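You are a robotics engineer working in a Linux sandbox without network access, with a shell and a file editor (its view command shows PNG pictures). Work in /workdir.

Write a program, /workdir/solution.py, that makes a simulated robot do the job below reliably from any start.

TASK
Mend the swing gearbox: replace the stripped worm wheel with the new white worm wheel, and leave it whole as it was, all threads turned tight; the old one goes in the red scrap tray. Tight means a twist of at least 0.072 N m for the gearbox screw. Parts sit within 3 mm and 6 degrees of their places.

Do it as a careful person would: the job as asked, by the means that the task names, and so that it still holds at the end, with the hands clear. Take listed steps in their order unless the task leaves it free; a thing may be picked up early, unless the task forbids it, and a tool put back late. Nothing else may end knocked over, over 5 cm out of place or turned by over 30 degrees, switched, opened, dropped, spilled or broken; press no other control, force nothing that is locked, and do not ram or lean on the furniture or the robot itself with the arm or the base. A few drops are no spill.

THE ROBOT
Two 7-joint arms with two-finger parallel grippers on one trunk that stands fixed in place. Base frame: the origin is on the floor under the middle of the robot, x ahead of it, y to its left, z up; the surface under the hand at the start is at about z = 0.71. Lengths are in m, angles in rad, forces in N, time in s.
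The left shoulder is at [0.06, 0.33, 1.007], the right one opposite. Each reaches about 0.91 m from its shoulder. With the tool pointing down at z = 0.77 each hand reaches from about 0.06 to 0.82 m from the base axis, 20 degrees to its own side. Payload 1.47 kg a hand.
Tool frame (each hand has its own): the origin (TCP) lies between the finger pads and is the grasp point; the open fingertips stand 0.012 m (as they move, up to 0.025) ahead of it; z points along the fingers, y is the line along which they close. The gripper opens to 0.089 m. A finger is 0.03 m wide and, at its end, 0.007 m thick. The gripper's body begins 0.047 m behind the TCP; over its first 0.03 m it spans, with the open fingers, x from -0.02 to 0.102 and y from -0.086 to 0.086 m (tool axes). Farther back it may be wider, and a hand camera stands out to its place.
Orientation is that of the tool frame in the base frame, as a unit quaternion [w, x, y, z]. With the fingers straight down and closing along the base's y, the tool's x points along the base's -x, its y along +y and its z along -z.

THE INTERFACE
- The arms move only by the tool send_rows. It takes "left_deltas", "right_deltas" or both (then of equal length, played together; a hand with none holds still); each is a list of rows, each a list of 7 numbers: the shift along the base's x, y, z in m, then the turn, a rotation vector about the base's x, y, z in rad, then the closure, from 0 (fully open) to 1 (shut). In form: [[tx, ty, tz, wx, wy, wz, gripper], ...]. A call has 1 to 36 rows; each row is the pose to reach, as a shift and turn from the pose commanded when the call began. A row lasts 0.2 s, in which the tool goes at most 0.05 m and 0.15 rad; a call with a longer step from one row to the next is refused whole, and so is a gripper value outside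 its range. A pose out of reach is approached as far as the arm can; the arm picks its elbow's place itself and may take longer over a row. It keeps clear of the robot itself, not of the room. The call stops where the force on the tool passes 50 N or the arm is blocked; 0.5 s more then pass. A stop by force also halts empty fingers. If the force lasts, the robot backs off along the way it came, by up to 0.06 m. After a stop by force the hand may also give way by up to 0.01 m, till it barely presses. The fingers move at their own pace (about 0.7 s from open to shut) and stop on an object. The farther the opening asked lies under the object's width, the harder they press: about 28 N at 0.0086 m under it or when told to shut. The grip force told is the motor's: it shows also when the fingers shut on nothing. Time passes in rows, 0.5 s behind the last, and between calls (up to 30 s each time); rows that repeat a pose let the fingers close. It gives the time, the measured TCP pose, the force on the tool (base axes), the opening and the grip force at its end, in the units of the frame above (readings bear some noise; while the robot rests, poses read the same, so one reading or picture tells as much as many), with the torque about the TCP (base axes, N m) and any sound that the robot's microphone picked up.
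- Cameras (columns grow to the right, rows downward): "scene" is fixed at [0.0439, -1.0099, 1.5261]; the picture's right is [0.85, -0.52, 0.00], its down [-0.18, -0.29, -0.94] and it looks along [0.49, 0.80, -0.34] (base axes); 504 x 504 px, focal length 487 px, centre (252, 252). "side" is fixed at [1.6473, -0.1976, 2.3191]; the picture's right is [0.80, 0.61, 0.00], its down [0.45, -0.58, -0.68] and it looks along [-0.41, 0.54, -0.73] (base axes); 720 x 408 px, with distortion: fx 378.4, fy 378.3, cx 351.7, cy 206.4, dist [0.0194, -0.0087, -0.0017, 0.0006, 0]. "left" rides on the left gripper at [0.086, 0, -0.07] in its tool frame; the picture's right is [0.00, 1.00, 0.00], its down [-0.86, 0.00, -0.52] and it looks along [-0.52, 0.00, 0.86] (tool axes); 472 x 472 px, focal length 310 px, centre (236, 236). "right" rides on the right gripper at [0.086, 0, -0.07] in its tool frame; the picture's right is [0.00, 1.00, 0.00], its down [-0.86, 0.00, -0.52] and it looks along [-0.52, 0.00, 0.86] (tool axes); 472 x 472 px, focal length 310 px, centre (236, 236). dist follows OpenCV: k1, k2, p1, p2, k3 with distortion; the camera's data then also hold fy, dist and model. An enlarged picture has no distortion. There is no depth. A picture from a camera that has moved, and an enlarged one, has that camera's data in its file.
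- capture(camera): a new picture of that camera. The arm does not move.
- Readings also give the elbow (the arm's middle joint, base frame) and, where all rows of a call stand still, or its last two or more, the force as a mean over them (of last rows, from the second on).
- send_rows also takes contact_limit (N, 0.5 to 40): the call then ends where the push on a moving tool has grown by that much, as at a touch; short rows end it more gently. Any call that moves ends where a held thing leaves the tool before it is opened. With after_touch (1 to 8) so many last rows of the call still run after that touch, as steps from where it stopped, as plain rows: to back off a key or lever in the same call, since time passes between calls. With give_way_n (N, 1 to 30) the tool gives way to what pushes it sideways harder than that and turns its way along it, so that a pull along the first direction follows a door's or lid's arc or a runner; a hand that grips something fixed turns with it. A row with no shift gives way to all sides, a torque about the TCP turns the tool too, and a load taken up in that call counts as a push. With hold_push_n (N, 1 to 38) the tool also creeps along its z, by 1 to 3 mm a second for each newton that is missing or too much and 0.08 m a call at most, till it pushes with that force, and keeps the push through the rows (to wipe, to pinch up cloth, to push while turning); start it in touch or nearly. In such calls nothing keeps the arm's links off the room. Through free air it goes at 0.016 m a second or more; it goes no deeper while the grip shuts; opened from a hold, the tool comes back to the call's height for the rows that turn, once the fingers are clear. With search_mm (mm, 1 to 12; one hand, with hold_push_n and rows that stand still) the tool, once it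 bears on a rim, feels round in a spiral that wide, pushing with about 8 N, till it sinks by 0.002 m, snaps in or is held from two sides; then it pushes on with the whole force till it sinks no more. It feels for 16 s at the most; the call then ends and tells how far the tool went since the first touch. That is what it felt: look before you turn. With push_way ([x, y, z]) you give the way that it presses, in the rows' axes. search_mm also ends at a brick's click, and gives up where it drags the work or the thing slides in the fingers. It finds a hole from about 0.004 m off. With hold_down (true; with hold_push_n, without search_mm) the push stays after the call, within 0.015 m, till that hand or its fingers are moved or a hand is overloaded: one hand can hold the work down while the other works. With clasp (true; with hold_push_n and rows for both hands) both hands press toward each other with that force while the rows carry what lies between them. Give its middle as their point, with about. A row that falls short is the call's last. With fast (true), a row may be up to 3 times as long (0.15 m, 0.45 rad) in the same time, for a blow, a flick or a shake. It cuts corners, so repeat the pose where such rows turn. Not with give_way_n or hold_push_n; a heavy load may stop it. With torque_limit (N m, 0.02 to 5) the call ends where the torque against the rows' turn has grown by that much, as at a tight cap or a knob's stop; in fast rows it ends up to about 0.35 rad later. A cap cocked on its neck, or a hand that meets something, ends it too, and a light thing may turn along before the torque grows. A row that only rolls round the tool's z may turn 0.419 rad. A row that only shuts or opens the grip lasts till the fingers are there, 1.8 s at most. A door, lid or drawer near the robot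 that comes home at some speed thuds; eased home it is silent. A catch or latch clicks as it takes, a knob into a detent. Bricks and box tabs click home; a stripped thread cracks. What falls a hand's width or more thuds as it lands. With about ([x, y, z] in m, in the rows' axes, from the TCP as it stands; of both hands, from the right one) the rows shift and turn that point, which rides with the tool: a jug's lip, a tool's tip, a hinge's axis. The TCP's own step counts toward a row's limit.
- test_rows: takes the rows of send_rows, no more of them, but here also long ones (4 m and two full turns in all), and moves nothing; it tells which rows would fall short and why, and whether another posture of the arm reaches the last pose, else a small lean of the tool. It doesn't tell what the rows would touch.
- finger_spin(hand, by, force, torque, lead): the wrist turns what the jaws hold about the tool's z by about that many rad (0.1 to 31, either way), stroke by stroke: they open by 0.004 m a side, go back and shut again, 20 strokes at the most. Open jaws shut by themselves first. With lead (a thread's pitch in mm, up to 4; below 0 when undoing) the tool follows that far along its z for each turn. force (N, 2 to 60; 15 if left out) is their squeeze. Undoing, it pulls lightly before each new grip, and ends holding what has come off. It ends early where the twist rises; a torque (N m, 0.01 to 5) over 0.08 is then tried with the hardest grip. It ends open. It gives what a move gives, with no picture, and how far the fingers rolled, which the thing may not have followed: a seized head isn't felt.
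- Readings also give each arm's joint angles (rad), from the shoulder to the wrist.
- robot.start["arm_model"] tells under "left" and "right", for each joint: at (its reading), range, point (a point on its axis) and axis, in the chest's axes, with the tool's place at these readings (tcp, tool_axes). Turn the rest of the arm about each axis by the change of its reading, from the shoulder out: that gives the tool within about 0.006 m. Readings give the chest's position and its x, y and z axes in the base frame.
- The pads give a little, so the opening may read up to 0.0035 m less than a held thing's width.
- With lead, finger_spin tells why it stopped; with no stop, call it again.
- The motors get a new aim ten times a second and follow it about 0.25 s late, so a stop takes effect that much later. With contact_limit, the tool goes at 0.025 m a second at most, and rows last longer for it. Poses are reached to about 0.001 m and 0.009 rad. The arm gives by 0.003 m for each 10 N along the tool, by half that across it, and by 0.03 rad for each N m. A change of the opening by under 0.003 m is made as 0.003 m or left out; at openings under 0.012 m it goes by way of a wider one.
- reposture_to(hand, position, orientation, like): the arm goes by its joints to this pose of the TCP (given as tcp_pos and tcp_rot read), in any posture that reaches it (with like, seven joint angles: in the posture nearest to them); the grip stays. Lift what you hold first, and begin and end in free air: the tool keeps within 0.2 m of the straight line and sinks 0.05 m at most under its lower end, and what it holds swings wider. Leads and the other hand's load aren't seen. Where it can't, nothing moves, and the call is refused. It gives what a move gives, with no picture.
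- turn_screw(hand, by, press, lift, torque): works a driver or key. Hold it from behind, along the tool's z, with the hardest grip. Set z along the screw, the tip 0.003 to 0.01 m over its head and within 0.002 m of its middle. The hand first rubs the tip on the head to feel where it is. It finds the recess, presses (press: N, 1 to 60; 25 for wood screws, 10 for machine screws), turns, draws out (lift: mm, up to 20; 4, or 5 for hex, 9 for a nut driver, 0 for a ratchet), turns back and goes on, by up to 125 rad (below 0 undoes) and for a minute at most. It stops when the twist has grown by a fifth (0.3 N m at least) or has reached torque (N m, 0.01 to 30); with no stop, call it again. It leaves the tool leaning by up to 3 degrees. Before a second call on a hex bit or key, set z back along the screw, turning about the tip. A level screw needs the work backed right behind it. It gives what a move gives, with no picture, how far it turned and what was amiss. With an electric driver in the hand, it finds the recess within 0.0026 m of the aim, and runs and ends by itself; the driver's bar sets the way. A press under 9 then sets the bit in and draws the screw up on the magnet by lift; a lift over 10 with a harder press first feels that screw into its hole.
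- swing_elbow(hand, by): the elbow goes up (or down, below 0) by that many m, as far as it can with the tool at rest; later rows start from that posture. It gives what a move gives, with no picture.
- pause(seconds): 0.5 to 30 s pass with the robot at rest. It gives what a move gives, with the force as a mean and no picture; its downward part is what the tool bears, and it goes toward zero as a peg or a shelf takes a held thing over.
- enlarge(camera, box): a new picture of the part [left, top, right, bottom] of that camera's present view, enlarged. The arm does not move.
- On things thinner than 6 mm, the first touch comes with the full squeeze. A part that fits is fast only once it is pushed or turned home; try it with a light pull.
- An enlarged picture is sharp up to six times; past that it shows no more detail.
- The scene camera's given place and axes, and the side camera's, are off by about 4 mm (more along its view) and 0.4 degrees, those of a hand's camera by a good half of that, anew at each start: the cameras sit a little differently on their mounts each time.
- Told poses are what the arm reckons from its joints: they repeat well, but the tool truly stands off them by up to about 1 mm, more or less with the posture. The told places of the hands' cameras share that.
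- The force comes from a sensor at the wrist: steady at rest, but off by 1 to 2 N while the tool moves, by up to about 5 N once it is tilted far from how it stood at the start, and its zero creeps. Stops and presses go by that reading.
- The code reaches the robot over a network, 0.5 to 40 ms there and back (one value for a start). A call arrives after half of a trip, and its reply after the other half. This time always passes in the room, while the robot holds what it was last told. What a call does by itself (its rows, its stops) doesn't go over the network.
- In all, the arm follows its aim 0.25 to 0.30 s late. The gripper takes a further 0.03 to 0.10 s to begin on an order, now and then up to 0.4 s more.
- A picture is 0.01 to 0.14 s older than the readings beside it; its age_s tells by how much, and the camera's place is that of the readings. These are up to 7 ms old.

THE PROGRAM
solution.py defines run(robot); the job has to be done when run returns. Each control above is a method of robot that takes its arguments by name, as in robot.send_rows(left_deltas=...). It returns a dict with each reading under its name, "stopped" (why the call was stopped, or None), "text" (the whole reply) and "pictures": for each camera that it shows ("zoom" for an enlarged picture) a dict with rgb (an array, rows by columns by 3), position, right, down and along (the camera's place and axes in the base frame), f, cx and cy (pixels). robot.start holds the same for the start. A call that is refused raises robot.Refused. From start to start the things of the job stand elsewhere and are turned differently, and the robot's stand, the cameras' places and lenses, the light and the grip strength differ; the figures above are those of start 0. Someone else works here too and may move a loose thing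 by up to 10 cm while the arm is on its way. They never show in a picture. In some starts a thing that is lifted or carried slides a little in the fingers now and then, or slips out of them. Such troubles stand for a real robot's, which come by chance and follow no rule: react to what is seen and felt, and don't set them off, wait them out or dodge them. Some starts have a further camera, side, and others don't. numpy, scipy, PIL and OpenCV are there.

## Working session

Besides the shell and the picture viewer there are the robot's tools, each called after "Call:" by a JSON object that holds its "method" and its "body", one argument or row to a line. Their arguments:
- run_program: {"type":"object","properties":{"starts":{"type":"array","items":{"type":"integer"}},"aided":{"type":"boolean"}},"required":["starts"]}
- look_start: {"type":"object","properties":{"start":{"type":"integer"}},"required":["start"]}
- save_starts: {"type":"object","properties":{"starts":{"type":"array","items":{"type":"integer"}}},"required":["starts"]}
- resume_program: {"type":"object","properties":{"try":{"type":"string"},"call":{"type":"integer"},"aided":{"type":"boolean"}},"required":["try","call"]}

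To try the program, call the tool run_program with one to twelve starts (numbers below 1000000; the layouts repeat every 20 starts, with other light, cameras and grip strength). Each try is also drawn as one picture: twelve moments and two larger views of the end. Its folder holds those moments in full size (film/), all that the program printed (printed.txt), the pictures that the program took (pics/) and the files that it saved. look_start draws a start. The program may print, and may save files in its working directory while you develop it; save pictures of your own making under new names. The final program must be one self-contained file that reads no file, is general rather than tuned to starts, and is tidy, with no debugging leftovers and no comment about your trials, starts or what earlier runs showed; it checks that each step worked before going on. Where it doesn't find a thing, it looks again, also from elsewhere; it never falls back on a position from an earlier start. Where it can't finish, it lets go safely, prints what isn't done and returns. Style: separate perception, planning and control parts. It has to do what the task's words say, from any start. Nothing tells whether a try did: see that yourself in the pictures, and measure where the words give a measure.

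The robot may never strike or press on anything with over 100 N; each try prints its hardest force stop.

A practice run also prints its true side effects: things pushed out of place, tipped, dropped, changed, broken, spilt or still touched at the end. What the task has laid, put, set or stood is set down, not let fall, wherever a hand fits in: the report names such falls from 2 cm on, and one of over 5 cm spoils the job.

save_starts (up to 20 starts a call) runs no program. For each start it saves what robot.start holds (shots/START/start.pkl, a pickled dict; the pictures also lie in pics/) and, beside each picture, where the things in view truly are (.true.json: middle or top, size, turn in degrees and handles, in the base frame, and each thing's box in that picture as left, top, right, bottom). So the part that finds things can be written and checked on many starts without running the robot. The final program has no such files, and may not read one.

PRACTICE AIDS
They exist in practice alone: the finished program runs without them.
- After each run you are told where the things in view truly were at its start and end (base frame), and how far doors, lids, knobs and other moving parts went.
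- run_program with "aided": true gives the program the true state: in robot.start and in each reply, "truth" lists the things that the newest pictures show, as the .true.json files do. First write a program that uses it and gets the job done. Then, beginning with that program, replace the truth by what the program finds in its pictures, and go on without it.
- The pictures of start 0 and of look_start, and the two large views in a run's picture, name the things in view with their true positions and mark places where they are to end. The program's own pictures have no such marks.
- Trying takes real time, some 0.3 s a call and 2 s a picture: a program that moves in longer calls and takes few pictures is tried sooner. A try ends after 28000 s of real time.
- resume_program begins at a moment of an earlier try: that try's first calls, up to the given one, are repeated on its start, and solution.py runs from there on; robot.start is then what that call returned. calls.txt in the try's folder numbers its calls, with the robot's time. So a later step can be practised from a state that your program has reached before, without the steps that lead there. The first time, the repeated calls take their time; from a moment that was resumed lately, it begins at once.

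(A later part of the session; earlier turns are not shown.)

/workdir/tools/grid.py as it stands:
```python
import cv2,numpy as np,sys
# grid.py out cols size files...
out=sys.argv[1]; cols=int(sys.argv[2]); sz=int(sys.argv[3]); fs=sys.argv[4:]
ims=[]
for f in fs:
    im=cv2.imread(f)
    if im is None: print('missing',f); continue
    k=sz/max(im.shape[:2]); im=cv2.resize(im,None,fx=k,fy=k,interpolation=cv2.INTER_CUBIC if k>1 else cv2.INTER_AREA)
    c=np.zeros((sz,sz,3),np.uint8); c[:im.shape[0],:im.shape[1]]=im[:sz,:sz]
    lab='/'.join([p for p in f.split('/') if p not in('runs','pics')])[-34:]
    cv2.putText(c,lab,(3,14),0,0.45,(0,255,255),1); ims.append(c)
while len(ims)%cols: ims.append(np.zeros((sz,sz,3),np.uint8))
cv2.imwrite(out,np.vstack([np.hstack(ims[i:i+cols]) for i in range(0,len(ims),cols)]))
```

```bash
cd /workdir && sed -n '10,60p' runs/017_start17/log.txt | grep -v Traceback | cut -c1-210 | head -48; echo; sed -n '22,60p' runs/017_start8/log.txt | cut -c1-200 | head -26
```

```text
##   truth gear board [0.565, -0.29, 0.721] -90.0 0
##   truth red scrap tray [0.568, 0.102, 0.722] -83.0 0
##   truth gearbox leaflet [0.756, -0.048, 0.844] -90.0 0
4 8 send_ r 0.411 -0.0364 0.9866 F 0.0 -0.4 0.1 Tz 0.01 o 0.04 J7 -1.948 n=7 
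5 enlarge {'box': [164, 96, 306, 238]} 3.32 times; it has an f, cx and cy of its own
6 10 send_ r 0.4102 -0.0352 0.9167 F -0.2 -0.3 0.1 Tz 0.01 o 0.04 J7 -2.016 n=3 
7 enlarge {'box': [141, 111, 327, 297]} 2.54 times; it has an f, cx and cy of its own
8 12 send_ r 0.4104 -0.0356 0.9163 F -0.4 -0.3 0.0 Tz 0.01 o 0.04 J7 1.124 n=10 
9 enlarge {'box': [143, 112, 329, 298]} 2.54 times; it has an f, cx and cy of its own
10 14 send_ r 0.4101 -0.0364 0.9866 F -0.1 -0.2 -0.3 Tz 0.01 o 0.04 J7 1.18 n=3 
11 enlarge {'box': [164, 98, 306, 240]} 3.32 times; it has an f, cx and cy of its own
## take cream pull knob
12 15 send_ r 0.4097 -0.0362 0.9164 F -0.1 -0.4 0.1 Tz 0.0 o 0.0368 J7 0.948 n=3 
13 enlarge {'box': [137, 130, 333, 326]} 2.41 times; it has an f, cx and cy of its own
14 16 send_ r 0.4102 -0.0357 0.8694 F 0.1 -0.1 0.2 Tz 0.01 o 0.0368 J7 0.885 n=2 
15 16 send_ r 0.4099 -0.0358 0.8695 F 0.0 -0.4 0.0 Tz 0.01 o 0.0368 J7 0.885 n=1 
16 17 send_ r 0.4098 -0.0359 0.8682 F -0.3 -0.3 0.1 Tz 0.01 o 0.0368 J7 0.885 n=1 
17 18 send_ r 0.4099 -0.0361 0.8683 F 0.0 -0.4 -0.1 Tz 0.01 o 0.0368 J7 0.874 n=1 
18 20 send_ r 0.4106 -0.0365 0.8414 F -0.1 0.0 0.4 Tz 0.01 o 0.0368 J7 0.815 n=1 contact_limit=4 
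19 21 send_ r 0.411 -0.0352 0.8415 F 0.7 2.7 0.3 Tz 0.02 o 0.0216 J7 0.813 n=3 
20 enlarge {'box': [165, 263, 305, 403]} 3.37 times; it has an f, cx and cy of its own
##   inhand gripped cream pull knob [-0.7  1.  18.5] 0 -73.0
21 24 send_ l 0.2992 0.0994 0.9321 F 0.3 -0.4 -0.2 Tz 0.05 o 0.0 J7 2.939 n=10 left hand out of reach, approached as far as the arm can: row 9 (row 9: the arm would meet the robot's body; short by 0.01 m and 0.
22 25 send_ l 0.3045 0.0871 0.9211 F 0.0 -0.2 -0.2 Tz 0.03 o 0.0 J7 3.018 n=4 left hand out of reach, approached as far as the arm can: row 1 (row 1: the arm would meet the robot's body; short by 0.017 m and 0.
23 26 send_ l 0.3045 0.0874 0.9213 F 0.0 -0.2 -0.3 Tz 0.04 o 0.0 J7 3.016 n=1 left hand out of reach, approached as far as the arm can: row 1 (row 1: the arm would meet the robot's body; short by 0.037 m and 0.
24 26 send_ l 0.3045 0.0873 0.9213 F -0.1 -0.4 -0.4 Tz 0.06 o 0.0 J7 3.016 n=1 contact_limit=5 left hand out of reach, approached as far as the arm can: row 1 (row 1: the arm would meet the robot's body; short 
25 27 send_ l 0.3047 0.0873 0.9201 F 0.0 -0.4 -0.3 Tz 0.05 o 0.0 J7 3.023 n=7 hold_push_n=22 push_way=[0, 0, -1] hold_down=True left hand out of reach, approached as far as the arm can: row 1 (row 1: the arm wo
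26 capture {} taken
27 28 send_ r 0.4111 -0.0352 0.8415 F 0.3 0.9 0.5 Tz 0.01 o 0.0216 J7 0.815 n=1 stops so far: 1 | stopped in row 1 (left hand): the arm was blocked (arm near the robot's body); the commanded pose is now the mea
28 28 send_ r 0.4111 -0.0352 0.8415 F 0.2 0.5 0.6 Tz 0.02 o 0.0216 J7 0.815 n=1 stops so far: 2 | stopped in row 1 (left hand): the arm was blocked (arm near the robot's body); the commanded pose is now the mea
29 29 send_ r 0.4111 -0.0352 0.8415 F 0.3 0.4 0.4 Tz 0.01 o 0.0216 J7 0.815 n=1 stops so far: 3 | stopped in row 1 (left hand): the arm was blocked (arm near the robot's body); the commanded pose is now the mea
30 30 send_ r 0.4111 -0.0352 0.8415 F 0.0 -0.2 0.5 Tz 0.01 o 0.0216 J7 0.815 n=1 stops so far: 4 | stopped in row 1 (left hand): the arm was blocked (arm near the robot's body); the commanded pose is now the me
31 31 send_ l 0.3065 0.0825 0.92 F 0.1 -0.3 -0.4 Tz 0.04 o 0.0 J7 3.044 n=4 left hand out of reach, approached as far as the arm can: row 1 (row 1: the arm would meet the robot's body; short by 0.036 m and 0.0 
32 32 send_ l 0.3062 0.082 0.9199 F -0.1 -0.6 -0.5 Tz 0.08 o 0.0 J7 3.042 n=1 left hand out of reach, approached as far as the arm can: row 1 (row 1: the arm would meet the robot's body; short by 0.02 m and 0.0
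33 35 send_ l 0.3815 0.2162 1.036 F 0.1 -0.1 0.0 Tz -0.01 o 0.0 J7 2.087 n=8 stops so far: 6
## lift cream pull knob
34 36 send_ r 0.41 -0.0358 0.8416 F -2.7 -1.5 0.6 Tz -0.01 o 0.0216 J7 0.819 n=1 contact_limit=8 stops so far: 6 | stopped in row 1 (right hand): touch
  File "solution.py", line 508, in run
    Job(robot).run(); print('done')
    ~~~~~~~~~~~~~~^^
  File "solution.py", line 474, in run
    self.lift_off(R, KNOB); knob_heading = R.heading
    ~~~~~~~~~~~~~^^^^^^^^^
  File "solution.py", line 295, in lift_off
    if arm.move(at(arm.aim, arm.aim[2] + 0.015), contact_limit=8) and abs(arm.opening - part.width) < 0.003: raise Unfinished('stuck ' + part.name)
                                                                                                             ^^^^^^^^^^^^^^^^^^^^^^^^^^^^^^^^^^^^^^
<run_path>.Unfinished: stuck cream pull knob


## take cream pull knob
12 14 send_ r 0.4988 -0.0797 0.9159 F 0.2 0.3 -0.1 Tz 0.01 o 0.0367 J7 0.468 n=5 
13 enlarge {'box': [138, 131, 334, 327]} 2.41 times; it has an f, cx and cy of its own
14 15 send_ r 0.4982 -0.0793 0.869 F 0.0 0.5 0.1 Tz 0.0 o 0.0367 J7 0.534 n=2 
15 16 send_ r 0.4993 -0.0803 0.8685 F 0.2 0.3 0.1 Tz 0.0 o 0.0367 J7 0.532 n=1 
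16 17 send_ r 0.4993 -0.0803 0.8685 F 0.6 0.3 -0.1 Tz -0.01 o 0.0367 J7 0.525 n=1 
17 18 send_ r 0.4993 -0.0804 0.8695 F 0.0 0.3 0.0 Tz 0.0 o 0.0367 J7 0.531 n=1 
18 19 send_ r 0.4989 -0.0804 0.8421 F 0.2 0.2 0.2 Tz 0.02 o 0.0367 J7 0.565 n=1 contact_limit=4 
19 20 send_ r 0.4993 -0.0794 0.8422 F -0.1 1.3 0.3 Tz -0.01 o 0.0216 J7 0.569 n=3 
20 enlarge {'box': [166, 263, 306, 403]} 3.37 times; it has an f, cx and cy of its own
##   truth motor nest [0.45, -0.19, 0.44] -90.0 0
##   truth red side cutters [0.931, -0.042, 0.719] 45.0 0
##   inhand gripped cream pull knob [-0.4  0.5 19.2] 0 -42.0
21 23 send_ l 0.3714 -0.0155 0.9177 F 0.0 -0.1 -0.2 Tz 0.01 o 0.0 J7 3.063 n=9 left hand out of reach, approached as far as the arm can: row 9 (row 9: the arm would meet the robot's body; short by 0.0
22 24 send_ l 0.3714 -0.0154 0.918 F 0.2 -0.1 -0.2 Tz 0.02 o 0.0 J7 3.061 n=4 left hand out of reach, approached as far as the arm can: row 1 (row 1: the arm would meet the robot's body; short by 0.03
23 24 send_ l 0.3714 -0.0154 0.918 F 0.1 -0.2 -0.3 Tz 0.03 o 0.0 J7 3.061 n=1 left hand out of reach, approached as far as the arm can: row 1 (row 1: the arm would meet the robot's body; short by 0.03
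24 25 send_ l 0.3714 -0.0154 0.918 F 0.2 -0.1 -0.1 Tz 0.02 o 0.0 J7 3.061 n=1 contact_limit=5 left hand out of reach, approached as far as the arm can: row 1 (row 1: the arm would meet the robot's bod
25 26 send_ l 0.3714 -0.0153 0.9169 F 0.3 -0.1 -0.3 Tz 0.03 o 0.0 J7 3.063 n=7 hold_push_n=22 push_way=[0, 0, -1] hold_down=True left hand out of reach, approached as far as the arm can: row 1 (row 1:
26 capture {} taken
27 27 send_ r 0.4993 -0.0794 0.8422 F 0.6 1.4 0.4 Tz 0.02 o 0.0216 J7 0.567 n=1 stops so far: 1 | stopped in row 1 (left hand): the arm was blocked (arm near the robot's body); the commanded pose is n
28 27 send_ r 0.4993 -0.0794 0.8422 F 0.2 0.9 0.0 Tz 0.02 o 0.0216 J7 0.567 n=1 stops so far: 2 | stopped in row 1 (left hand): the arm was blocked (arm near the robot's body); the commanded pose is n
29 28 send_ r 0.4993 -0.0794 0.8422 F 0.2 0.9 0.2 Tz 0.03 o 0.0216 J7 0.567 n=1 stops so far: 3 | stopped in row 1 (left hand): the arm was blocked (arm near the robot's body); the commanded pose is n
30 29 send_ r 0.4993 -0.0794 0.8422 F 0.2 0.7 0.2 Tz 0.03 o 0.0216 J7 0.567 n=1 the left forearm leant on something, up to 11 N | stops so far: 4 | stopped in row 1 (left hand): the arm was blocked (f
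31 29 send_ l 0.3719 -0.0164 0.9056 F -0.1 -0.2 -0.1 Tz 0.02 o 0.0 J7 3.081 n=4 left hand out of reach, approached as far as the arm can: row 1 (row 1: the arm would meet the robot's body; short by 0.
32 31 send_ l 0.3225 0.0565 0.9944 F 0.5 0.1 -0.1 Tz 0.0 o 0.0 J7 2.679 n=4 the left forearm leant on something, up to 17 N | stops so far: 4
33 33 send_ l 0.3306 0.2982 1.11 F 0.3 0.3 0.1 Tz 0.0 o 0.0 J7 1.646 n=9 stops so far: 4
```

View /workdir/runs/017_start17/film.png

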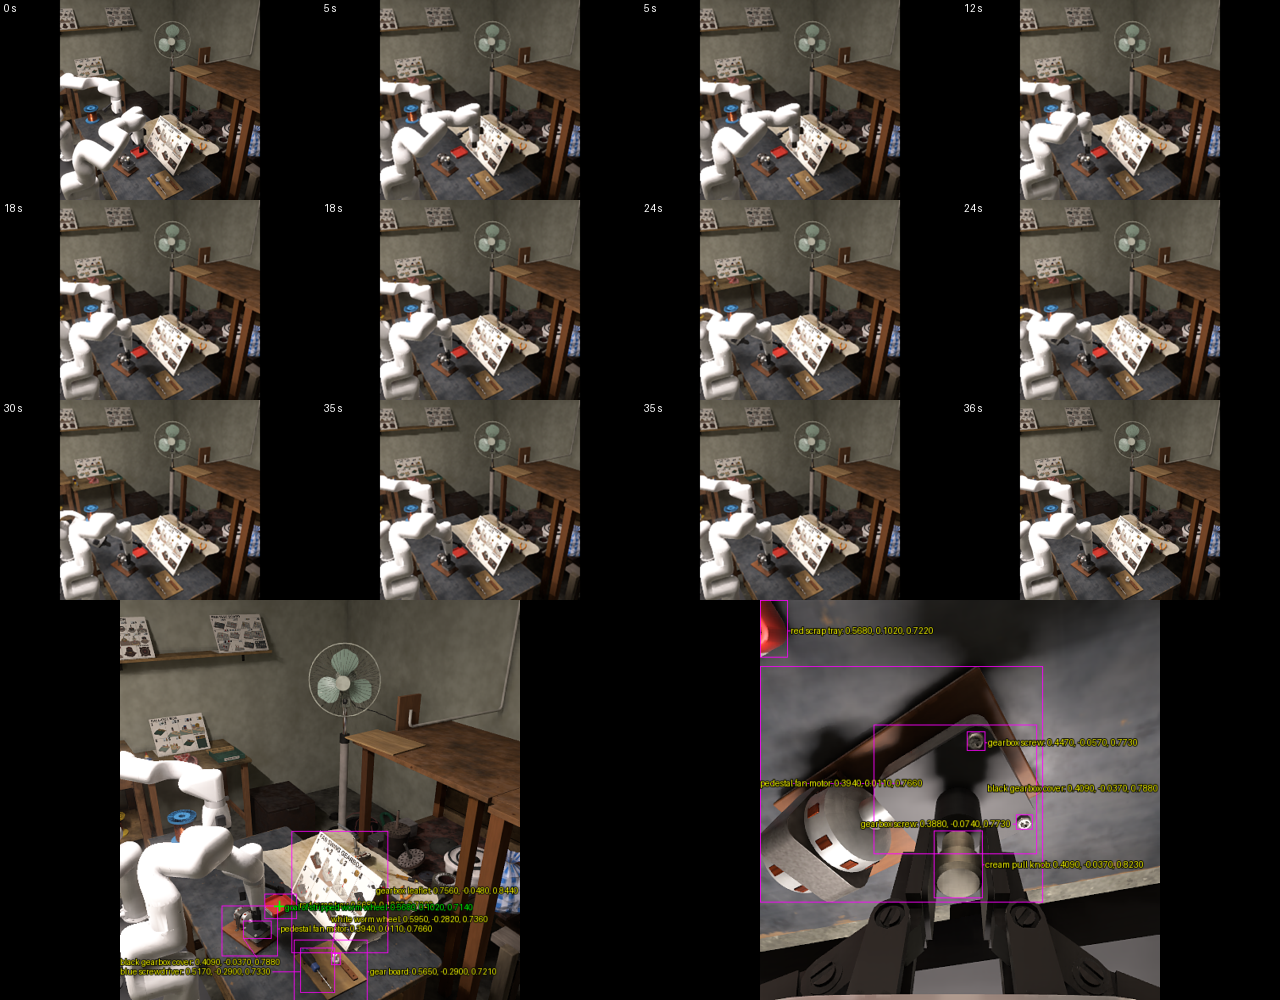

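```bash
cd /workdir && cat > tools/lg.py <<'E'
import sys,re
# lg.py run first last : compact log view
run=sys.argv[1]; a=int(sys.argv[2]); b=int(sys.argv[3]); w=int(sys.argv[4]) if len(sys.argv)>4 else 170
n=0
for l in open(f'/workdir/runs/{run}/log.txt'):
    l=l.rstrip()
    m=re.match(r'(\d+) ',l)
    if m: n=int(m.group(1))
    if a<=n<=b and not re.match(r'\d+ (enlarge|capture)',l):
        l=l.replace('send_ ','').replace('contact_limit','cl').replace('out of reach, approached as far as the arm can','OOR'); l=re.sub(r'stops so far: \d+( \| )?','',l); l=re.sub(r'head pan[^|]*','',l)
        print(l[:w])
E
cat > tools/ev.py <<'E'
import sys,re
# ev.py run : notes and unusual events only
w=int(sys.argv[2]) if len(sys.argv)>2 else 170
n=0;t=0
for l in open(f'/workdir/runs/{sys.argv[1]}/log.txt'):
    l=l.rstrip(); m=re.match(r'(\d+) (\d+)?',l)
    if m: n=int(m.group(1)); t=m.group(2) or t
    l=l.replace('send_ ','').replace('contact_limit','cl').replace('out of reach, approached as far as the arm can','OOR'); l=re.sub(r'stops so far: \d+( \| )?','',l)
    if l.startswith('##'):
        if not re.search('nest|cutters|leaflet|wire|cloth|rotor',l): print(n,t,l[2:w])
    elif re.search(r'OOR|heard|leant|left the tool|blocked|turn_|passed|search',l): print(l[:w+60])
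E
python3 tools/ev.py 017_start18 150 | head -120
```

```text
0 0  spots [array([ 0.24, -0.12]), array([0.25, 0.06]), array([ 0.35, -0.18]), array([ 0.5 , -0.09])]
3 6    truth pedestal fan motor [0.385, -0.004, 0.766] -136.0 0
3 6    truth white worm wheel [0.587, -0.253, 0.736] -60.0 0
3 6    truth black gearbox cover [0.349, -0.039, 0.788] -136.0 0
3 6    truth cream pull knob [0.349, -0.039, 0.823] -136.0 0
3 6    truth blue screwdriver [0.462, -0.246, 0.733] -88.0 0
3 6    truth gear board [0.51, -0.244, 0.721] -88.0 0
3 6    truth red scrap tray [0.519, 0.212, 0.722] -79.0 0
11 13  take cream pull knob
20 21    inhand gripped cream pull knob [-0.1  0.  19. ] 0 -136.0
21 24 l 0.2933 0.1567 0.9488 F -0.2 -0.3 0.2 Tz 0.05 o 0.0 J7 2.313 n=14 left hand OOR: row 11 (row 11: joint 2, 4 at its end (1 is at the shoulder); short by 0.014 m and 0.105 rad)
29 32 r 0.3487 -0.0389 0.8481 F 0.3 -0.2 -0.7 Tz 0.0 o 0.0215 J7 1.578 n=1 heard: pop
31 34 l 0.2696 0.0943 0.874 F 0.2 0.0 0.0 Tz -0.01 o 0.0 J7 2.88 n=4 left hand OOR: row 3 (row 3: the arm would meet the robot's body; short by 0.013 m and 0.0 rad)
32 37  lift cream pull knob
35 39    truth cream pull knob [0.349, -0.039, 0.856] -136.0 0
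35 39    inhand lifted cream pull knob [-0.1 -0.3 18.7] 0 -136.0
35 39  set down cream pull knob
37 41    truth cream pull knob [0.35, -0.181, 0.744] -136.0 0
37 41    inhand carried cream pull knob [ 0.6  0.3 18.5] 0 -136.0
42 49    truth cream pull knob [0.349, -0.18, 0.723] -136.0 0
42 49    screws [([0.349, 0.004, 0.773], 0), ([0.306, -0.038, 0.773], 0), ([0.349, -0.083, 0.773], 0)]
42 49  spin [0.349 0.004] 1
49 58    touch 0.0011
72 119  spin [ 0.306 -0.038] 1
79 128    touch 0.0013
102 190  spin [ 0.349 -0.083] 1
109 199    touch 0.0006
131 261 r 0.349 -0.0832 0.8057 F -0.2 -0.4 -0.9 Tz 0.0 o 0.0156 J7 -2.595 n=3 heard: thud, thud
134 264    truth brass clutch collar [0.349, -0.04, 0.795] -133.0 0
134 264    screws [([0.193, -0.03, 0.713], 77), ([0.347, -0.082, 0.78], 77)]
134 264  take black gearbox cover
143 272    inhand gripped black gearbox cover [-0.6 -0.4 23. ] 0 -140.0
143 272  lift black gearbox cover
146 274    truth black gearbox cover [0.349, -0.04, 0.859] -140.0 0
146 274    inhand lifted black gearbox cover [-0.9  0.  23.4] 0 -140.0
146 274  set down black gearbox cover
148 277    truth black gearbox cover [0.24, -0.12, 0.746] -140.0 0
148 277    inhand carried black gearbox cover [-0.8 -0.4 23. ] 0 -140.0
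151 281  take brass clutch collar
153 283    truth black gearbox cover [0.24, -0.121, 0.725] -140.0 0
153 283    truth stripped worm wheel [0.349, -0.039, 0.772] -133.0 0
160 289    inhand gripped brass clutch collar [ 0.8 -0.7 21.4] 1 -133.0
160 289  lift brass clutch collar
163 292    truth brass clutch collar [0.348, -0.04, 0.848] -133.0 1
163 292    inhand lifted brass clutch collar [ 0.6 -0.7 21.3] 1 -133.0
163 292  set down brass clutch collar
165 294    truth brass clutch collar [0.249, 0.061, 0.735] -133.0 1
165 294    inhand carried brass clutch collar [ 0.7 -0.9 21.7] 1 -133.0
168 299  take stripped worm wheel
177 307    inhand gripped stripped worm wheel [ 0.3 -0.7 26.6] 0 -133.0
177 307  lift stripped worm wheel
180 310    truth stripped worm wheel [0.348, -0.041, 0.862] -133.0 0
180 310    inhand lifted stripped worm wheel [-0.5 -0.5 26.9] 0 -133.0
180 310  set down stripped worm wheel
182 313    truth stripped worm wheel [0.499, -0.091, 0.748] -133.0 0
182 313    inhand carried stripped worm wheel [ 0.1 -0.6 27.4] 0 -133.0
187 319    truth stripped worm wheel [0.5, -0.09, 0.728] -133.0 0
190 324  take stripped worm wheel
191 327 l 0.5151 -0.0844 0.869 F 0.4 0.6 -0.3 Tz -0.02 o 0.0308 J7 2.894 n=12 left hand OOR: row 8 (row 8: joint 1 at its end (1 is at the shoulder); short by 0.005 m and 0.0 rad)
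199 334    inhand gripped stripped worm wheel [ 1.  -1.3 28.3] 0 -134.0
201 335    truth stripped worm wheel [0.499, -0.089, 0.748] -134.0 0
201 335    inhand lifted stripped worm wheel [ 1.4 -0.8 28.1] 0 -134.0
201 335  set down stripped worm wheel
203 339    truth stripped worm wheel [0.518, 0.212, 0.753] -134.0 1
203 339    inhand carried stripped worm wheel [ 0.7 -0.3 26.8] 1 -134.0
207 343    truth stripped worm wheel [0.518, 0.211, 0.732] -134.0 0
208 346  take white worm wheel
210 348    truth emery paper [0.968, -0.06, 0.712] None None
217 355    inhand gripped white worm wheel [-0.7 -0.3 28.4] 0 -60.0
217 355  fit white worm wheel
219 356    truth white worm wheel [0.587, -0.254, 0.756] -60.0 0
219 356    inhand lifted white worm wheel [-1.1 -0.2 28. ] 0 -60.0
224 361    truth white worm wheel [0.35, -0.041, 0.845] -60.0 1
224 361    inhand carried white worm wheel [-1.4 -0.6 28.3] 1 -60.0
225 364    short by 0.02
226 375 r 0.3478 -0.0407 0.7995 F -0.4 0.4 -0.4 Tz 0.0 o 0.0148 J7 -1.887 n=11 hold_push_n=10 search_mm=3 the right tool went since the first touch: [-0.0008, -0.001, -0.0002] | stopped in row 11 (right hand): 
226 375    short by -0.0003
227 375    truth white worm wheel [0.349, -0.041, 0.772] -63.0 0
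227 375    inhand seated white worm wheel [-1.  -0.4 27.5] 0 -63.0
230 377     [0.754, 0.79]
230 377  take brass clutch collar
232 379    truth brass clutch collar [0.25, 0.06, 0.715] -133.0 0
239 386    inhand gripped brass clutch collar [-1.  -0.1 21.1] 0 -133.0
239 386  fit brass clutch collar
241 387    truth brass clutch collar [0.249, 0.059, 0.735] -133.0 0
241 387    inhand lifted brass clutch collar [-0.6 -0.7 21. ] 0 -133.0
246 391    truth brass clutch collar [0.349, -0.041, 0.832] -132.0 1
246 391    inhand carried brass clutch collar [-0.7 -0.6 21.7] 1 -132.0
247 394    short by 0.0
248 394    truth brass clutch collar [0.349, -0.041, 0.795] -132.0 0
248 394    inhand seated brass clutch collar [-0.8 -0.6 21. ] 0 -132.0
251 396     [0.79, 0.8]
251 396  take black gearbox cover
260 405    inhand gripped black gearbox cover [ 0.6 -0.2 23.3] 0 -140.0
260 405  fit black gearbox cover
262 406    truth black gearbox cover [0.239, -0.121, 0.746] -140.0 0
262 406    inhand lifted black gearbox cover [ 0.3 -0.5 23.9] 0 -140.0
267 411    truth black gearbox cover [0.349, -0.04, 0.842] -140.0 0
267 411    inhand carried black gearbox cover [ 0.2 -0.5 23.7] 0 -140.0
268 413    short by 0.019
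269 428 r 0.3485 -0.0409 0.8108 F -0.1 -0.7 0.5 Tz -0.01 o 0.0269 J7 -1.529 n=11 hold_push_n=10 search_mm=3 the right tool went since the first touch: [-0.0011, -0.0009, -0.0014] | stopped in row 11 (right hand
269 428    short by -0.001
270 428    truth black gearbox cover [0.348, -0.041, 0.789] -142.0 0
270 428    inhand seated black gearbox cover [ 0.3 -0.5 21.8] 0 -142.0
273 430     [0.773, 0.804]
275 431    screws [([0.323, 0.055, 0.713], 77), ([0.193, -0.03, 0.713], 77), ([0.305, -0.179, 0.713], 77)]
275 431  spin [0.323 0.055] -1
282 438    touch -0.003
303 498  spin [ 0.193 -0.03 ] -1
310 507    touch -0.0033
331 567  spin [ 0.305 -0.179] -1
336 574    touch -0.0028
359 638    screws [([0.323, 0.055, 0.713], 77), ([0.193, -0.03, 0.713], 77), ([0.305, -0.179, 0.713], 77)]
359 638  fetch driver
362 644 r 0.3383 -0.0309 0.9091 F 1.4 -3.6 0.5 Tz -0.28 o 0.0519 J7 0.319 n=16 , the hardest at 61 N | stopped in row 7 (left hand): the force on the tool passed its limit at 61 N (the readings are from after t
369 653 r 0.4597 -0.1667 0.7869 F -0.1 -0.3 -0.4 Tz 0.01 o 0.0 J7 1.536 n=3 , the hardest at 61 N | stopped in row 3 (right hand): the held thing left the tool; the commanded pose is now the measured one
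370 653    truth blue screwdriver [0.47, -0.252, 0.734] -81.0 14
370 653    truth gear board [0.51, -0.247, 0.721] -87.0 0
384 677  tighten [0.323 0.055]
392 686 turn_ r 0.323 0.0553 0.9614 F -0.3 -0.5 -0.2 Tz 0.01 o 0.0 J7 -0.497 by=20 press=10 lift=4 torque=0.12 , the hardest at 61 N | turned: 0.0 | stopped: shut, and nothing is heldException ignored on flushing sys.stdout:
BrokenPipeError: [Errno 32] Broken pipe
```

```bash
cd /workdir && python3 tools/lg.py 017_start18 21 31 230; python3 tools/lg.py 017_start18 43 73 120;  python3 tools/lg.py 017_start18 98 103 120; python3 tools/lg.py 017_start18 124 133 120; python3 tools/grid.py tmp/g.png 5 380 runs/017_start18/p{026,042,044,074,104,134}.png
```

```text
21 24 l 0.2933 0.1567 0.9488 F -0.2 -0.3 0.2 Tz 0.05 o 0.0 J7 2.313 n=14 left hand OOR: row 11 (row 11: joint 2, 4 at its end (1 is at the shoulder); short by 0.014 m and 0.105 rad)
22 25 l 0.3286 0.0414 0.8587 F 0.1 -0.4 -0.1 Tz 0.01 o 0.0 J7 2.901 n=4
23 26 l 0.3504 0.0201 0.8362 F -0.2 -0.3 -0.1 Tz 0.04 o 0.0 J7 2.936 n=1
24 27 l 0.3499 0.021 0.8188 F 0.2 -0.1 -0.1 Tz 0.0 o 0.0 J7 2.951 n=1 cl=5
25 29 l 0.3497 0.0205 0.7979 F 0.2 5.6 20.1 Tz 0.01 o 0.0 J7 2.983 n=7 hold_push_n=22 push_way=[0, 0, -1] hold_down=True
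27 30 r 0.349 -0.039 0.842 F 2.6 1.7 -4.7 Tz 0.0 o 0.0215 J7 1.571 n=1
28 31 r 0.349 -0.039 0.842 F 4.1 3.6 -9.6 Tz 0.0 o 0.0215 J7 1.571 n=1
29 32 r 0.3487 -0.0389 0.8481 F 0.3 -0.2 -0.7 Tz 0.0 o 0.0215 J7 1.578 n=1 heard: pop
30 33 l 0.2941 0.0179 0.814 F 0.4 -0.1 0.0 Tz -0.02 o 0.0 J7 3.037 n=2
31 34 l 0.2696 0.0943 0.874 F 0.2 0.0 0.0 Tz -0.01 o 0.0 J7 2.88 n=4 left hand OOR: row 3 (row 3: the arm would meet the robot's body; short by 0.013 m and 0.0 rad)
43 52 r 0.3489 0.0041 0.8605 F -0.1 -0.3 0.2 Tz 0.0 o 0.0164 J7 2.546 n=14
45 54 r 0.3493 0.0033 0.813 F 0.1 -0.4 0.3 Tz 0.0 o 0.0164 J7 2.423 n=2
46 54 r 0.3489 0.0043 0.8142 F -0.1 -0.1 -0.2 Tz 0.0 o 0.0164 J7 2.435 n=1
47 55 r 0.3491 0.0043 0.8132 F 0.2 -0.3 -0.2 Tz 0.01 o 0.0164 J7 2.424 n=1
48 56 r 0.3482 0.0039 0.813 F 0.1 -0.6 -0.2 Tz 0.0 o 0.0164 J7 2.417 n=1
49 58 r 0.3485 0.0038 0.8026 F -0.2 -0.4 1.2 Tz 0.0 o 0.016 J7 2.391 n=1 cl=3 stopped in row 1 (right hand): touch
##   touch 0.0011
50 58 r 0.3496 0.004 0.8027 F 0.1 -0.6 0.1 Tz 0.0 o 0.0164 J7 2.388 n=1
51 59 r 0.3485 0.0036 0.8036 F -0.2 -0.1 0.0 Tz 0.0 o 0.0164 J7 2.393 n=1
52 60 r 0.3494 0.0049 0.803 F -0.1 -0.2 0.2 Tz 0.01 o 0.0164 J7 2.389 n=1
53 61 r 0.3485 0.0037 0.8025 F -0.1 -0.1 0.2 Tz 0.01 o 0.0164 J7 2.402 n=1
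54 64 r 0.3481 0.004 0.8033 F -1.0 2.1 -0.3 Tz 0.01 o 0.009 J7 -2.621 n=14
55 68 r 0.3485 0.0033 0.8034 F 0.4 -0.1 -0.4 Tz 0.01 o 0.0156 J7 2.421 n=14
56 71 r 0.3476 0.004 0.8039 F -2.2 1.0 0.1 Tz 0.01 o 0.009 J7 -2.615 n=14
57 75 r 0.3492 0.0037 0.8028 F 0.2 0.3 0.2 Tz 0.0 o 0.016 J7 2.403 n=14
58 79 r 0.3482 0.0041 0.8039 F -0.7 2.3 0.1 Tz 0.02 o 0.009 J7 -2.625 n=14
59 82 r 0.3486 0.0033 0.803 F -0.1 -0.2 -0.2 Tz 0.0 o 0.0156 J7 2.423 n=14
60 86 r 0.3476 0.0041 0.804 F -2.0 0.9 0.2 Tz 0.0 o 0.009 J7 -2.618 n=14
61 89 r 0.3487 0.0031 0.8029 F 0.0 -0.3 0.0 Tz 0.0 o 0.0156 J7 2.412 n=14
62 93 r 0.3478 0.0043 0.8037 F -1.4 1.5 0.0 Tz 0.0 o 0.009 J7 -2.63 n=14
63 96 r 0.3486 0.0028 0.8031 F 0.1 -0.3 -0.5 Tz 0.01 o 0.016 J7 2.419 n=14
64 100 r 0.348 0.0043 0.8041 F -2.1 1.0 0.3 Tz 0.0 o 0.009 J7 -2.627 n=14
65 104 r 0.3491 0.0037 0.8026 F 0.4 -0.4 -0.6 Tz 0.0 o 0.016 J7 2.428 n=14
66 108 r 0.348 0.0042 0.8037 F -1.4 1.9 0.0 Tz -0.01 o 0.009 J7 -2.623 n=14
67 111 r 0.3482 0.0036 0.803 F -0.6 -0.6 -0.2 Tz 0.0 o 0.016 J7 2.423 n=14
68 115 r 0.348 0.0039 0.8034 F -1.0 1.6 -0.4 Tz 0.0 o 0.009 J7 -2.604 n=14
69 116 r 0.3482 0.0035 0.8054 F -2.2 1.0 -0.3 Tz 0.0 o 0.009 J7 -2.615 n=3
70 117 r 0.3482 0.0035 0.8033 F -1.0 0.9 -0.2 Tz 0.0 o 0.009 J7 -2.608 n=1
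71 118 r 0.3481 0.0035 0.8033 F -0.2 -0.5 -0.4 Tz 0.0 o 0.0156 J7 -2.608 n=3
72 119 r 0.3488 0.0029 0.8694 F 0.2 0.1 -0.5 Tz 0.0 o 0.0156 J7 -2.608 n=2
## spin [ 0.306 -0.038] 1
73 123 r 0.3057 -0.0395 0.8604 F 0.0 -0.3 -0.3 Tz 0.0 o 0.0156 J7 2.628 n=17
98 186 r 0.3063 -0.0385 0.8045 F -0.7 0.2 -0.2 Tz -0.01 o 0.009 J7 -2.578 n=14
99 187 r 0.3062 -0.0384 0.8064 F 0.0 -0.3 -0.3 Tz -0.01 o 0.009 J7 -2.58 n=3
100 188 r 0.3062 -0.0383 0.8041 F 0.3 -0.3 -0.4 Tz 0.0 o 0.009 J7 -2.573 n=1
101 189 r 0.3061 -0.0383 0.8041 F 0.2 -0.2 -0.2 Tz 0.0 o 0.0156 J7 -2.573 n=3
102 190 r 0.3055 -0.0383 0.8699 F -0.4 0.0 -0.6 Tz 0.0 o 0.0156 J7 -2.651 n=2
## spin [ 0.349 -0.083] 1
103 194 r 0.3485 -0.0834 0.8606 F -0.3 0.0 -0.4 Tz 0.0 o 0.0156 J7 2.41 n=17
124 242 r 0.3479 -0.0826 0.8034 F -1.0 1.6 -0.2 Tz 0.0 o 0.009 J7 -2.594 n=14
125 246 r 0.3488 -0.0831 0.8036 F 0.4 -0.8 -0.4 Tz 0.0 o 0.016 J7 2.611 n=14
126 249 r 0.3477 -0.0826 0.8038 F -2.7 1.2 0.7 Tz 0.0 o 0.009 J7 -2.597 n=14
127 253 r 0.3485 -0.0838 0.8028 F -0.4 -0.9 -0.6 Tz 0.0 o 0.016 J7 2.608 n=14
128 257 r 0.3477 -0.0832 0.8032 F -2.4 0.8 0.1 Tz 0.01 o 0.009 J7 -2.601 n=14
129 258 r 0.3488 -0.0832 0.8059 F -0.4 -0.9 -0.5 Tz 0.0 o 0.009 J7 -2.597 n=3
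130 259 r 0.3489 -0.0832 0.8057 F -1.9 -2.0 3.8 Tz -0.01 o 0.009 J7 -2.594 n=1
131 261 r 0.349 -0.0832 0.8057 F -0.2 -0.4 -0.9 Tz 0.0 o 0.0156 J7 -2.595 n=3 heard: thud, thud
132 262 r 0.3485 -0.083 0.8711 F -0.2 -0.5 -0.5 Tz -0.01 o 0.0156 J7 -2.669 n=2
133 264 r 0.3478 -0.0394 0.8836 F -0.6 -0.6 -0.9 Tz 0.0 o 0.0429 J7 -1.621 n=6
```

View /workdir/tmp/g.png

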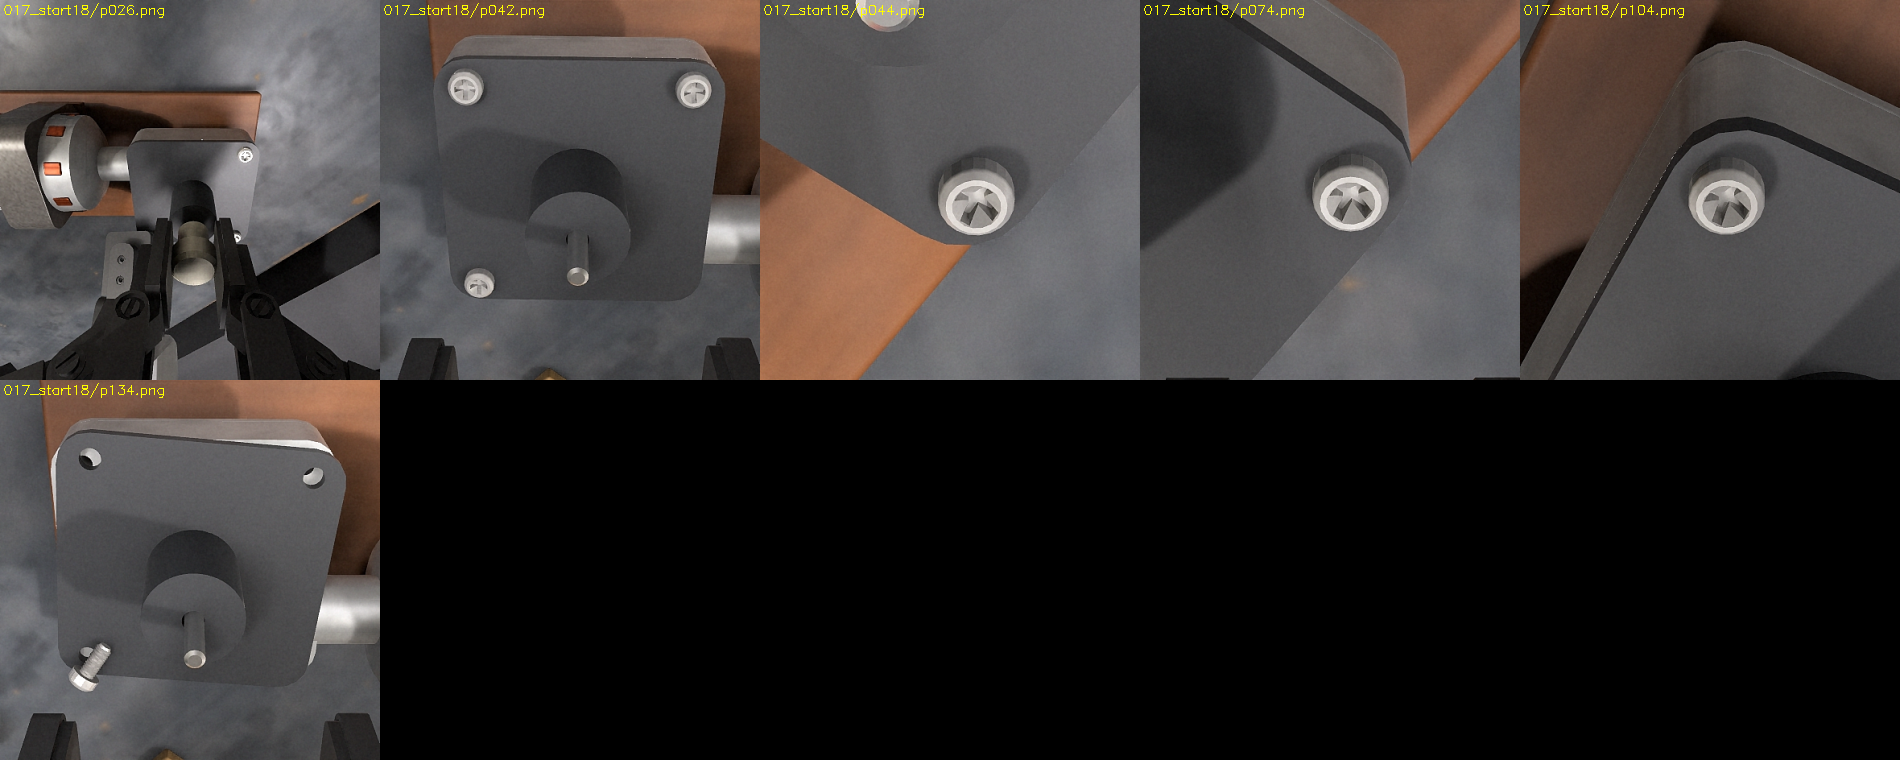

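```bash
cd /workdir && python3 tools/ev.py 017_start1 130 | grep -v "inhand\|  truth [bcsw]" | cut -c1-250 | head -90
```

```text
0 0  spots [array([0.52, 0.01]), array([ 0.53, -0.1 ]), array([0.53, 0.12]), array([ 0.45, -0.08])]
3 6    truth pedestal fan motor [0.665, 0.045, 0.766] -90.0 0
3 6    truth gear board [0.66, -0.186, 0.721] -88.0 0
3 6    truth red scrap tray [0.676, 0.24, 0.722] -76.0 0
11 14  take cream pull knob
29 33 r 0.665 -0.0052 0.8513 F -1.3 0.4 0.9 Tz -0.01 o 0.0216 J7 0.784 n=1 heard: pop
32 39  lift cream pull knob
35 42  set down cream pull knob
42 53    screws [([0.634, 0.025, 0.773], 0), ([0.634, -0.035, 0.773], 0), ([0.696, -0.035, 0.773], 0)]
42 53  spin [0.634 0.025] 1
49 62    touch -0.0008
72 123  spin [ 0.634 -0.035] 1
79 132    touch -0.0007
102 193  spin [ 0.696 -0.035] 1
104 197    truth emery paper [1.118, -0.01, 0.712] None None
107 200    touch -0.0008
132 264    screws [([0.634, 0.024, 0.778], 0), ([0.634, -0.035, 0.778], 0), ([0.696, -0.035, 0.778], 0)]
132 264  take black gearbox cover
141 271  lift black gearbox cover
144 274  set down black gearbox cover
149 280  take brass clutch collar
158 288  lift brass clutch collar
161 291  set down brass clutch collar
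166 298  take stripped worm wheel
175 308  lift stripped worm wheel
178 311  set down stripped worm wheel
188 327  take stripped worm wheel
199 339  set down stripped worm wheel
206 350  take white worm wheel
215 360  fit white worm wheel
223 370    short by -0.0006
227 372     [0.754, 0.79]
227 372  take brass clutch collar
236 381  fit brass clutch collar
244 388    short by 0.0297
245 396 r 0.6632 -0.0067 0.8154 F 0.2 0.0 0.3 Tz -0.01 o 0.0184 J7 -1.642 n=11 hold_push_n=10 search_mm=3 the right tool went since the first touch: [-0.0017, -0.0017, -0.0002] | stopped in 
245 396    short by -0.0006
249 399     [0.79, 0.8]
249 399  take black gearbox cover
258 407  fit black gearbox cover
266 415    short by 0.0268
267 424 r 0.6631 -0.0053 0.8124 F -0.9 -1.7 1.5 Tz -0.03 o 0.0266 J7 -1.651 n=11 hold_push_n=10 search_mm=3 the right tool went since the first touch: [-0.0023, -0.0001, -0.026] | stopped in
267 424    short by 0.0006
271 427     [0.773, 0.806]
273 428    screws [([0.633, 0.024, 0.778], 0), ([0.633, -0.036, 0.778], 0), ([0.695, -0.036, 0.778], 0)]
273 428  spin [0.633 0.024] -1
280 435    touch 0.0
299 491 r 0.634 0.0235 0.8038 F -0.4 -1.4 1.0 Tz 0.0 o 0.0 J7 -0.271 n=14 stopped in row 8 (right hand): the held thing left the tool; the commanded pose is now the measured one
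301 493  spin [ 0.633 -0.036] -1
308 500    touch -0.0007
329 560  spin [ 0.695 -0.036] -1
336 569    touch -0.0006
359 632    screws [([0.633, 0.024, 0.773], 0), ([0.633, -0.036, 0.773], 0), ([0.695, -0.037, 0.773], 0)]
359 632  fetch driver
384 673  tighten [0.633 0.024]
392 744 turn_ r 0.6307 0.0137 0.9561 F 0.0 -0.7 -1.4 Tz -0.01 o 0.0335 J7 2.412 by=20 press=10 lift=4 torque=0.12 turned: 3.351 | stopped: the bit has found no recess
404 758 r 0.6297 0.0128 0.9519 F 0.3 -1.2 12.2 Tz -0.01 o 0.0335 J7 3.067 n=3 right hand OOR: row 1 (row 1: joint 7 at its end (1 is at the shoulder); short by 0.001 m and 0.105 rad)
405 759 r 0.6293 0.0127 0.9519 F 0.9 -1.2 13.4 Tz -0.01 o 0.0335 J7 3.065 n=3 right hand OOR: row 1 (row 1: joint 7 at its end (1 is at the shoulder); short by 0.001 m and 0.105 rad)
407 761  tighten [ 0.633 -0.036]
408 762 r 0.627 0.0145 0.9788 F 0.4 -0.7 -1.4 Tz -0.01 o 0.0335 J7 3.06 n=32 right hand OOR: row 1 (row 1: joint 7 at its end (1 is at the shoulder); short by 0.022 m and 0.0 rad)
411 763 r 0.6272 0.0139 0.9591 F 0.1 -0.8 -1.3 Tz -0.01 o 0.0335 J7 3.06 n=18 right hand OOR: row 1 (row 1: joint 7 at its end (1 is at the shoulder); short by 0.002 m and 0.105 rad)
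412 764 r 0.6273 0.0138 0.9593 F 0.2 -0.8 -1.5 Tz -0.01 o 0.0335 J7 3.06 n=18 right hand OOR: row 1 (row 1: joint 7 at its end (1 is at the shoulder); short by 0.003 m and 0.14 rad)
413 765 r 0.6273 0.0138 0.9593 F 0.2 -0.7 -1.3 Tz -0.01 o 0.0335 J7 3.06 n=18 right hand OOR: row 1 (row 1: joint 7 at its end (1 is at the shoulder); short by 0.003 m and 0.14 rad)
415 827 turn_ r 0.6309 0.014 0.9519 F 0.2 0.1 -0.4 Tz 0.0 o 0.0331 J7 -0.398 by=20 press=10 lift=4 torque=0.12 turned: 0.0 | stopped: the bit has found no recess
430 845  tighten [ 0.695 -0.037]
438 905 turn_ r 0.6851 -0.0466 0.9558 F -0.1 -0.5 -1.5 Tz -0.02 o 0.0331 J7 2.646 by=20 press=10 lift=4 torque=0.12 turned: 3.002
439 920 turn_ r 0.6826 -0.0498 0.9472 F -0.2 -0.7 -1.2 Tz -0.01 o 0.0331 J7 1.494 by=20 press=10 lift=4 torque=0.12 turned: 3.648 | stopped: the bit has slid off the head
454 939  return driver
455 940 r 0.6821 -0.051 1.0095 F -0.1 -0.3 -1.5 Tz -0.01 o 0.0331 J7 2.67 n=10 right hand OOR: row 2 (row 2: the arm is stretched; short by 0.03 m and 0.035 rad)
461 949 r 0.6823 -0.051 1.0093 F 0.0 -0.3 -0.4 Tz 0.0 o 0.0551 J7 2.67 n=3 heard: thud
468 963 r 0.7655 -0.1859 0.8822 F 0.1 -0.3 -0.6 Tz -0.01 o 0.0 J7 2.403 n=12 right hand OOR: row 4 (row 4: the arm is stretched; short by 0.023 m and 0.0 rad)
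472 968 r 0.7635 -0.1871 0.8932 F 0.2 -0.5 -0.5 Tz 0.0 o 0.0518 J7 2.419 n=4 right hand OOR: row 2 (row 2: the arm is stretched; short by 0.023 m and 0.0 rad)
475 972 r 0.7621 -0.1881 0.9039 F 0.0 -0.3 -0.4 Tz -0.01 o 0.0518 J7 2.405 n=14 right hand OOR: row 1 (row 1: the arm is stretched; short by 0.023 m and 0.0 rad)
476 972    screws [([0.695, -0.037, 0.773], 0)]
476 972  take cream pull knob
477 973 r 0.761 -0.1871 0.9126 F 0.1 -0.4 -0.6 Tz 0.0 o 0.0432 J7 2.414 n=14 right hand OOR: row 1 (row 1: the arm is stretched; short by 0.018 m and 0.0 rad)
481 979 r 0.5439 0.1143 0.7859 F -0.3 -4.6 3.5 Tz -0.03 o 0.0385 J7 0.951 n=1 , the hardest at 52 N | stopped in row 1 (right hand): the force on the tool passed its limit at 52 N (the readi
483 981  Traceback (most recent call last):
```

```bash
cd /workdir && cat > tools/pl.py <<'E'
import sys,glob,pickle
for f in sorted(glob.glob(f'/workdir/runs/{sys.argv[1]}/p???.pkl')):
    print(f[-7:-4],pickle.load(open(f,'rb'))['label'],end='; ')
E
python3 tools/pl.py 017_start1
```

```text
003 survey board; 005 calibrate; 007 calibrate; 009 calibrate; 011 calibrate; 013 cream pull knob; 018 gripped cream pull knob; 024 holding; 035 lifted cream pull knob; 037 carried cream pull knob; 042 seated; 044 screw; 074 screw; 104 screw; 132 free; 134 black gearbox cover; 141 gripped black gearbox cover; 144 lifted black gearbox cover; 146 carried black gearbox cover; 151 brass clutch collar; 158 gripped brass clutch collar; 161 lifted brass clutch collar; 163 carried brass clutch collar; 168 stripped worm wheel; 175 gripped stripped worm wheel; 178 lifted stripped worm wheel; 180 carried stripped worm wheel; 185 empty; 188 tray; 190 stripped worm wheel; 197 gripped stripped worm wheel; 199 lifted stripped worm wheel; 201 carried stripped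 worm wheel; 205 tray; 208 white worm wheel; 215 gripped white worm wheel; 217 lifted white worm wheel; 222 carried white worm wheel; 224 seated white worm wheel; 227 fitted white worm wheel; 229 brass clutch collar; 236 gripped brass clutch collar; 238 lifted brass clutch collar; 243 carried brass clutch collar; 246 seated brass clutch collar; 249 fitted brass clutch collar; 251 black gearbox cover; 258 gripped black gearbox cover; 260 lifted black gearbox cover; 265 carried black gearbox cover; 268 seated black gearbox cover; 271 fitted black gearbox cover; 273 loose; 275 screw; 303 screw; 331 screw; 359 run down; 363 driver; 365 driver; 370 driver lifted; 374 driver offered; 382 driver held; 383 tip; 386 tip and head; 391 tip over head; 409 tip and head; 414 tip over head; 432 tip and head; 437 tip over head; 457 driver held; 469 driver over cradle; 473 driver; 476 tight; 478 cream pull knob; 
```

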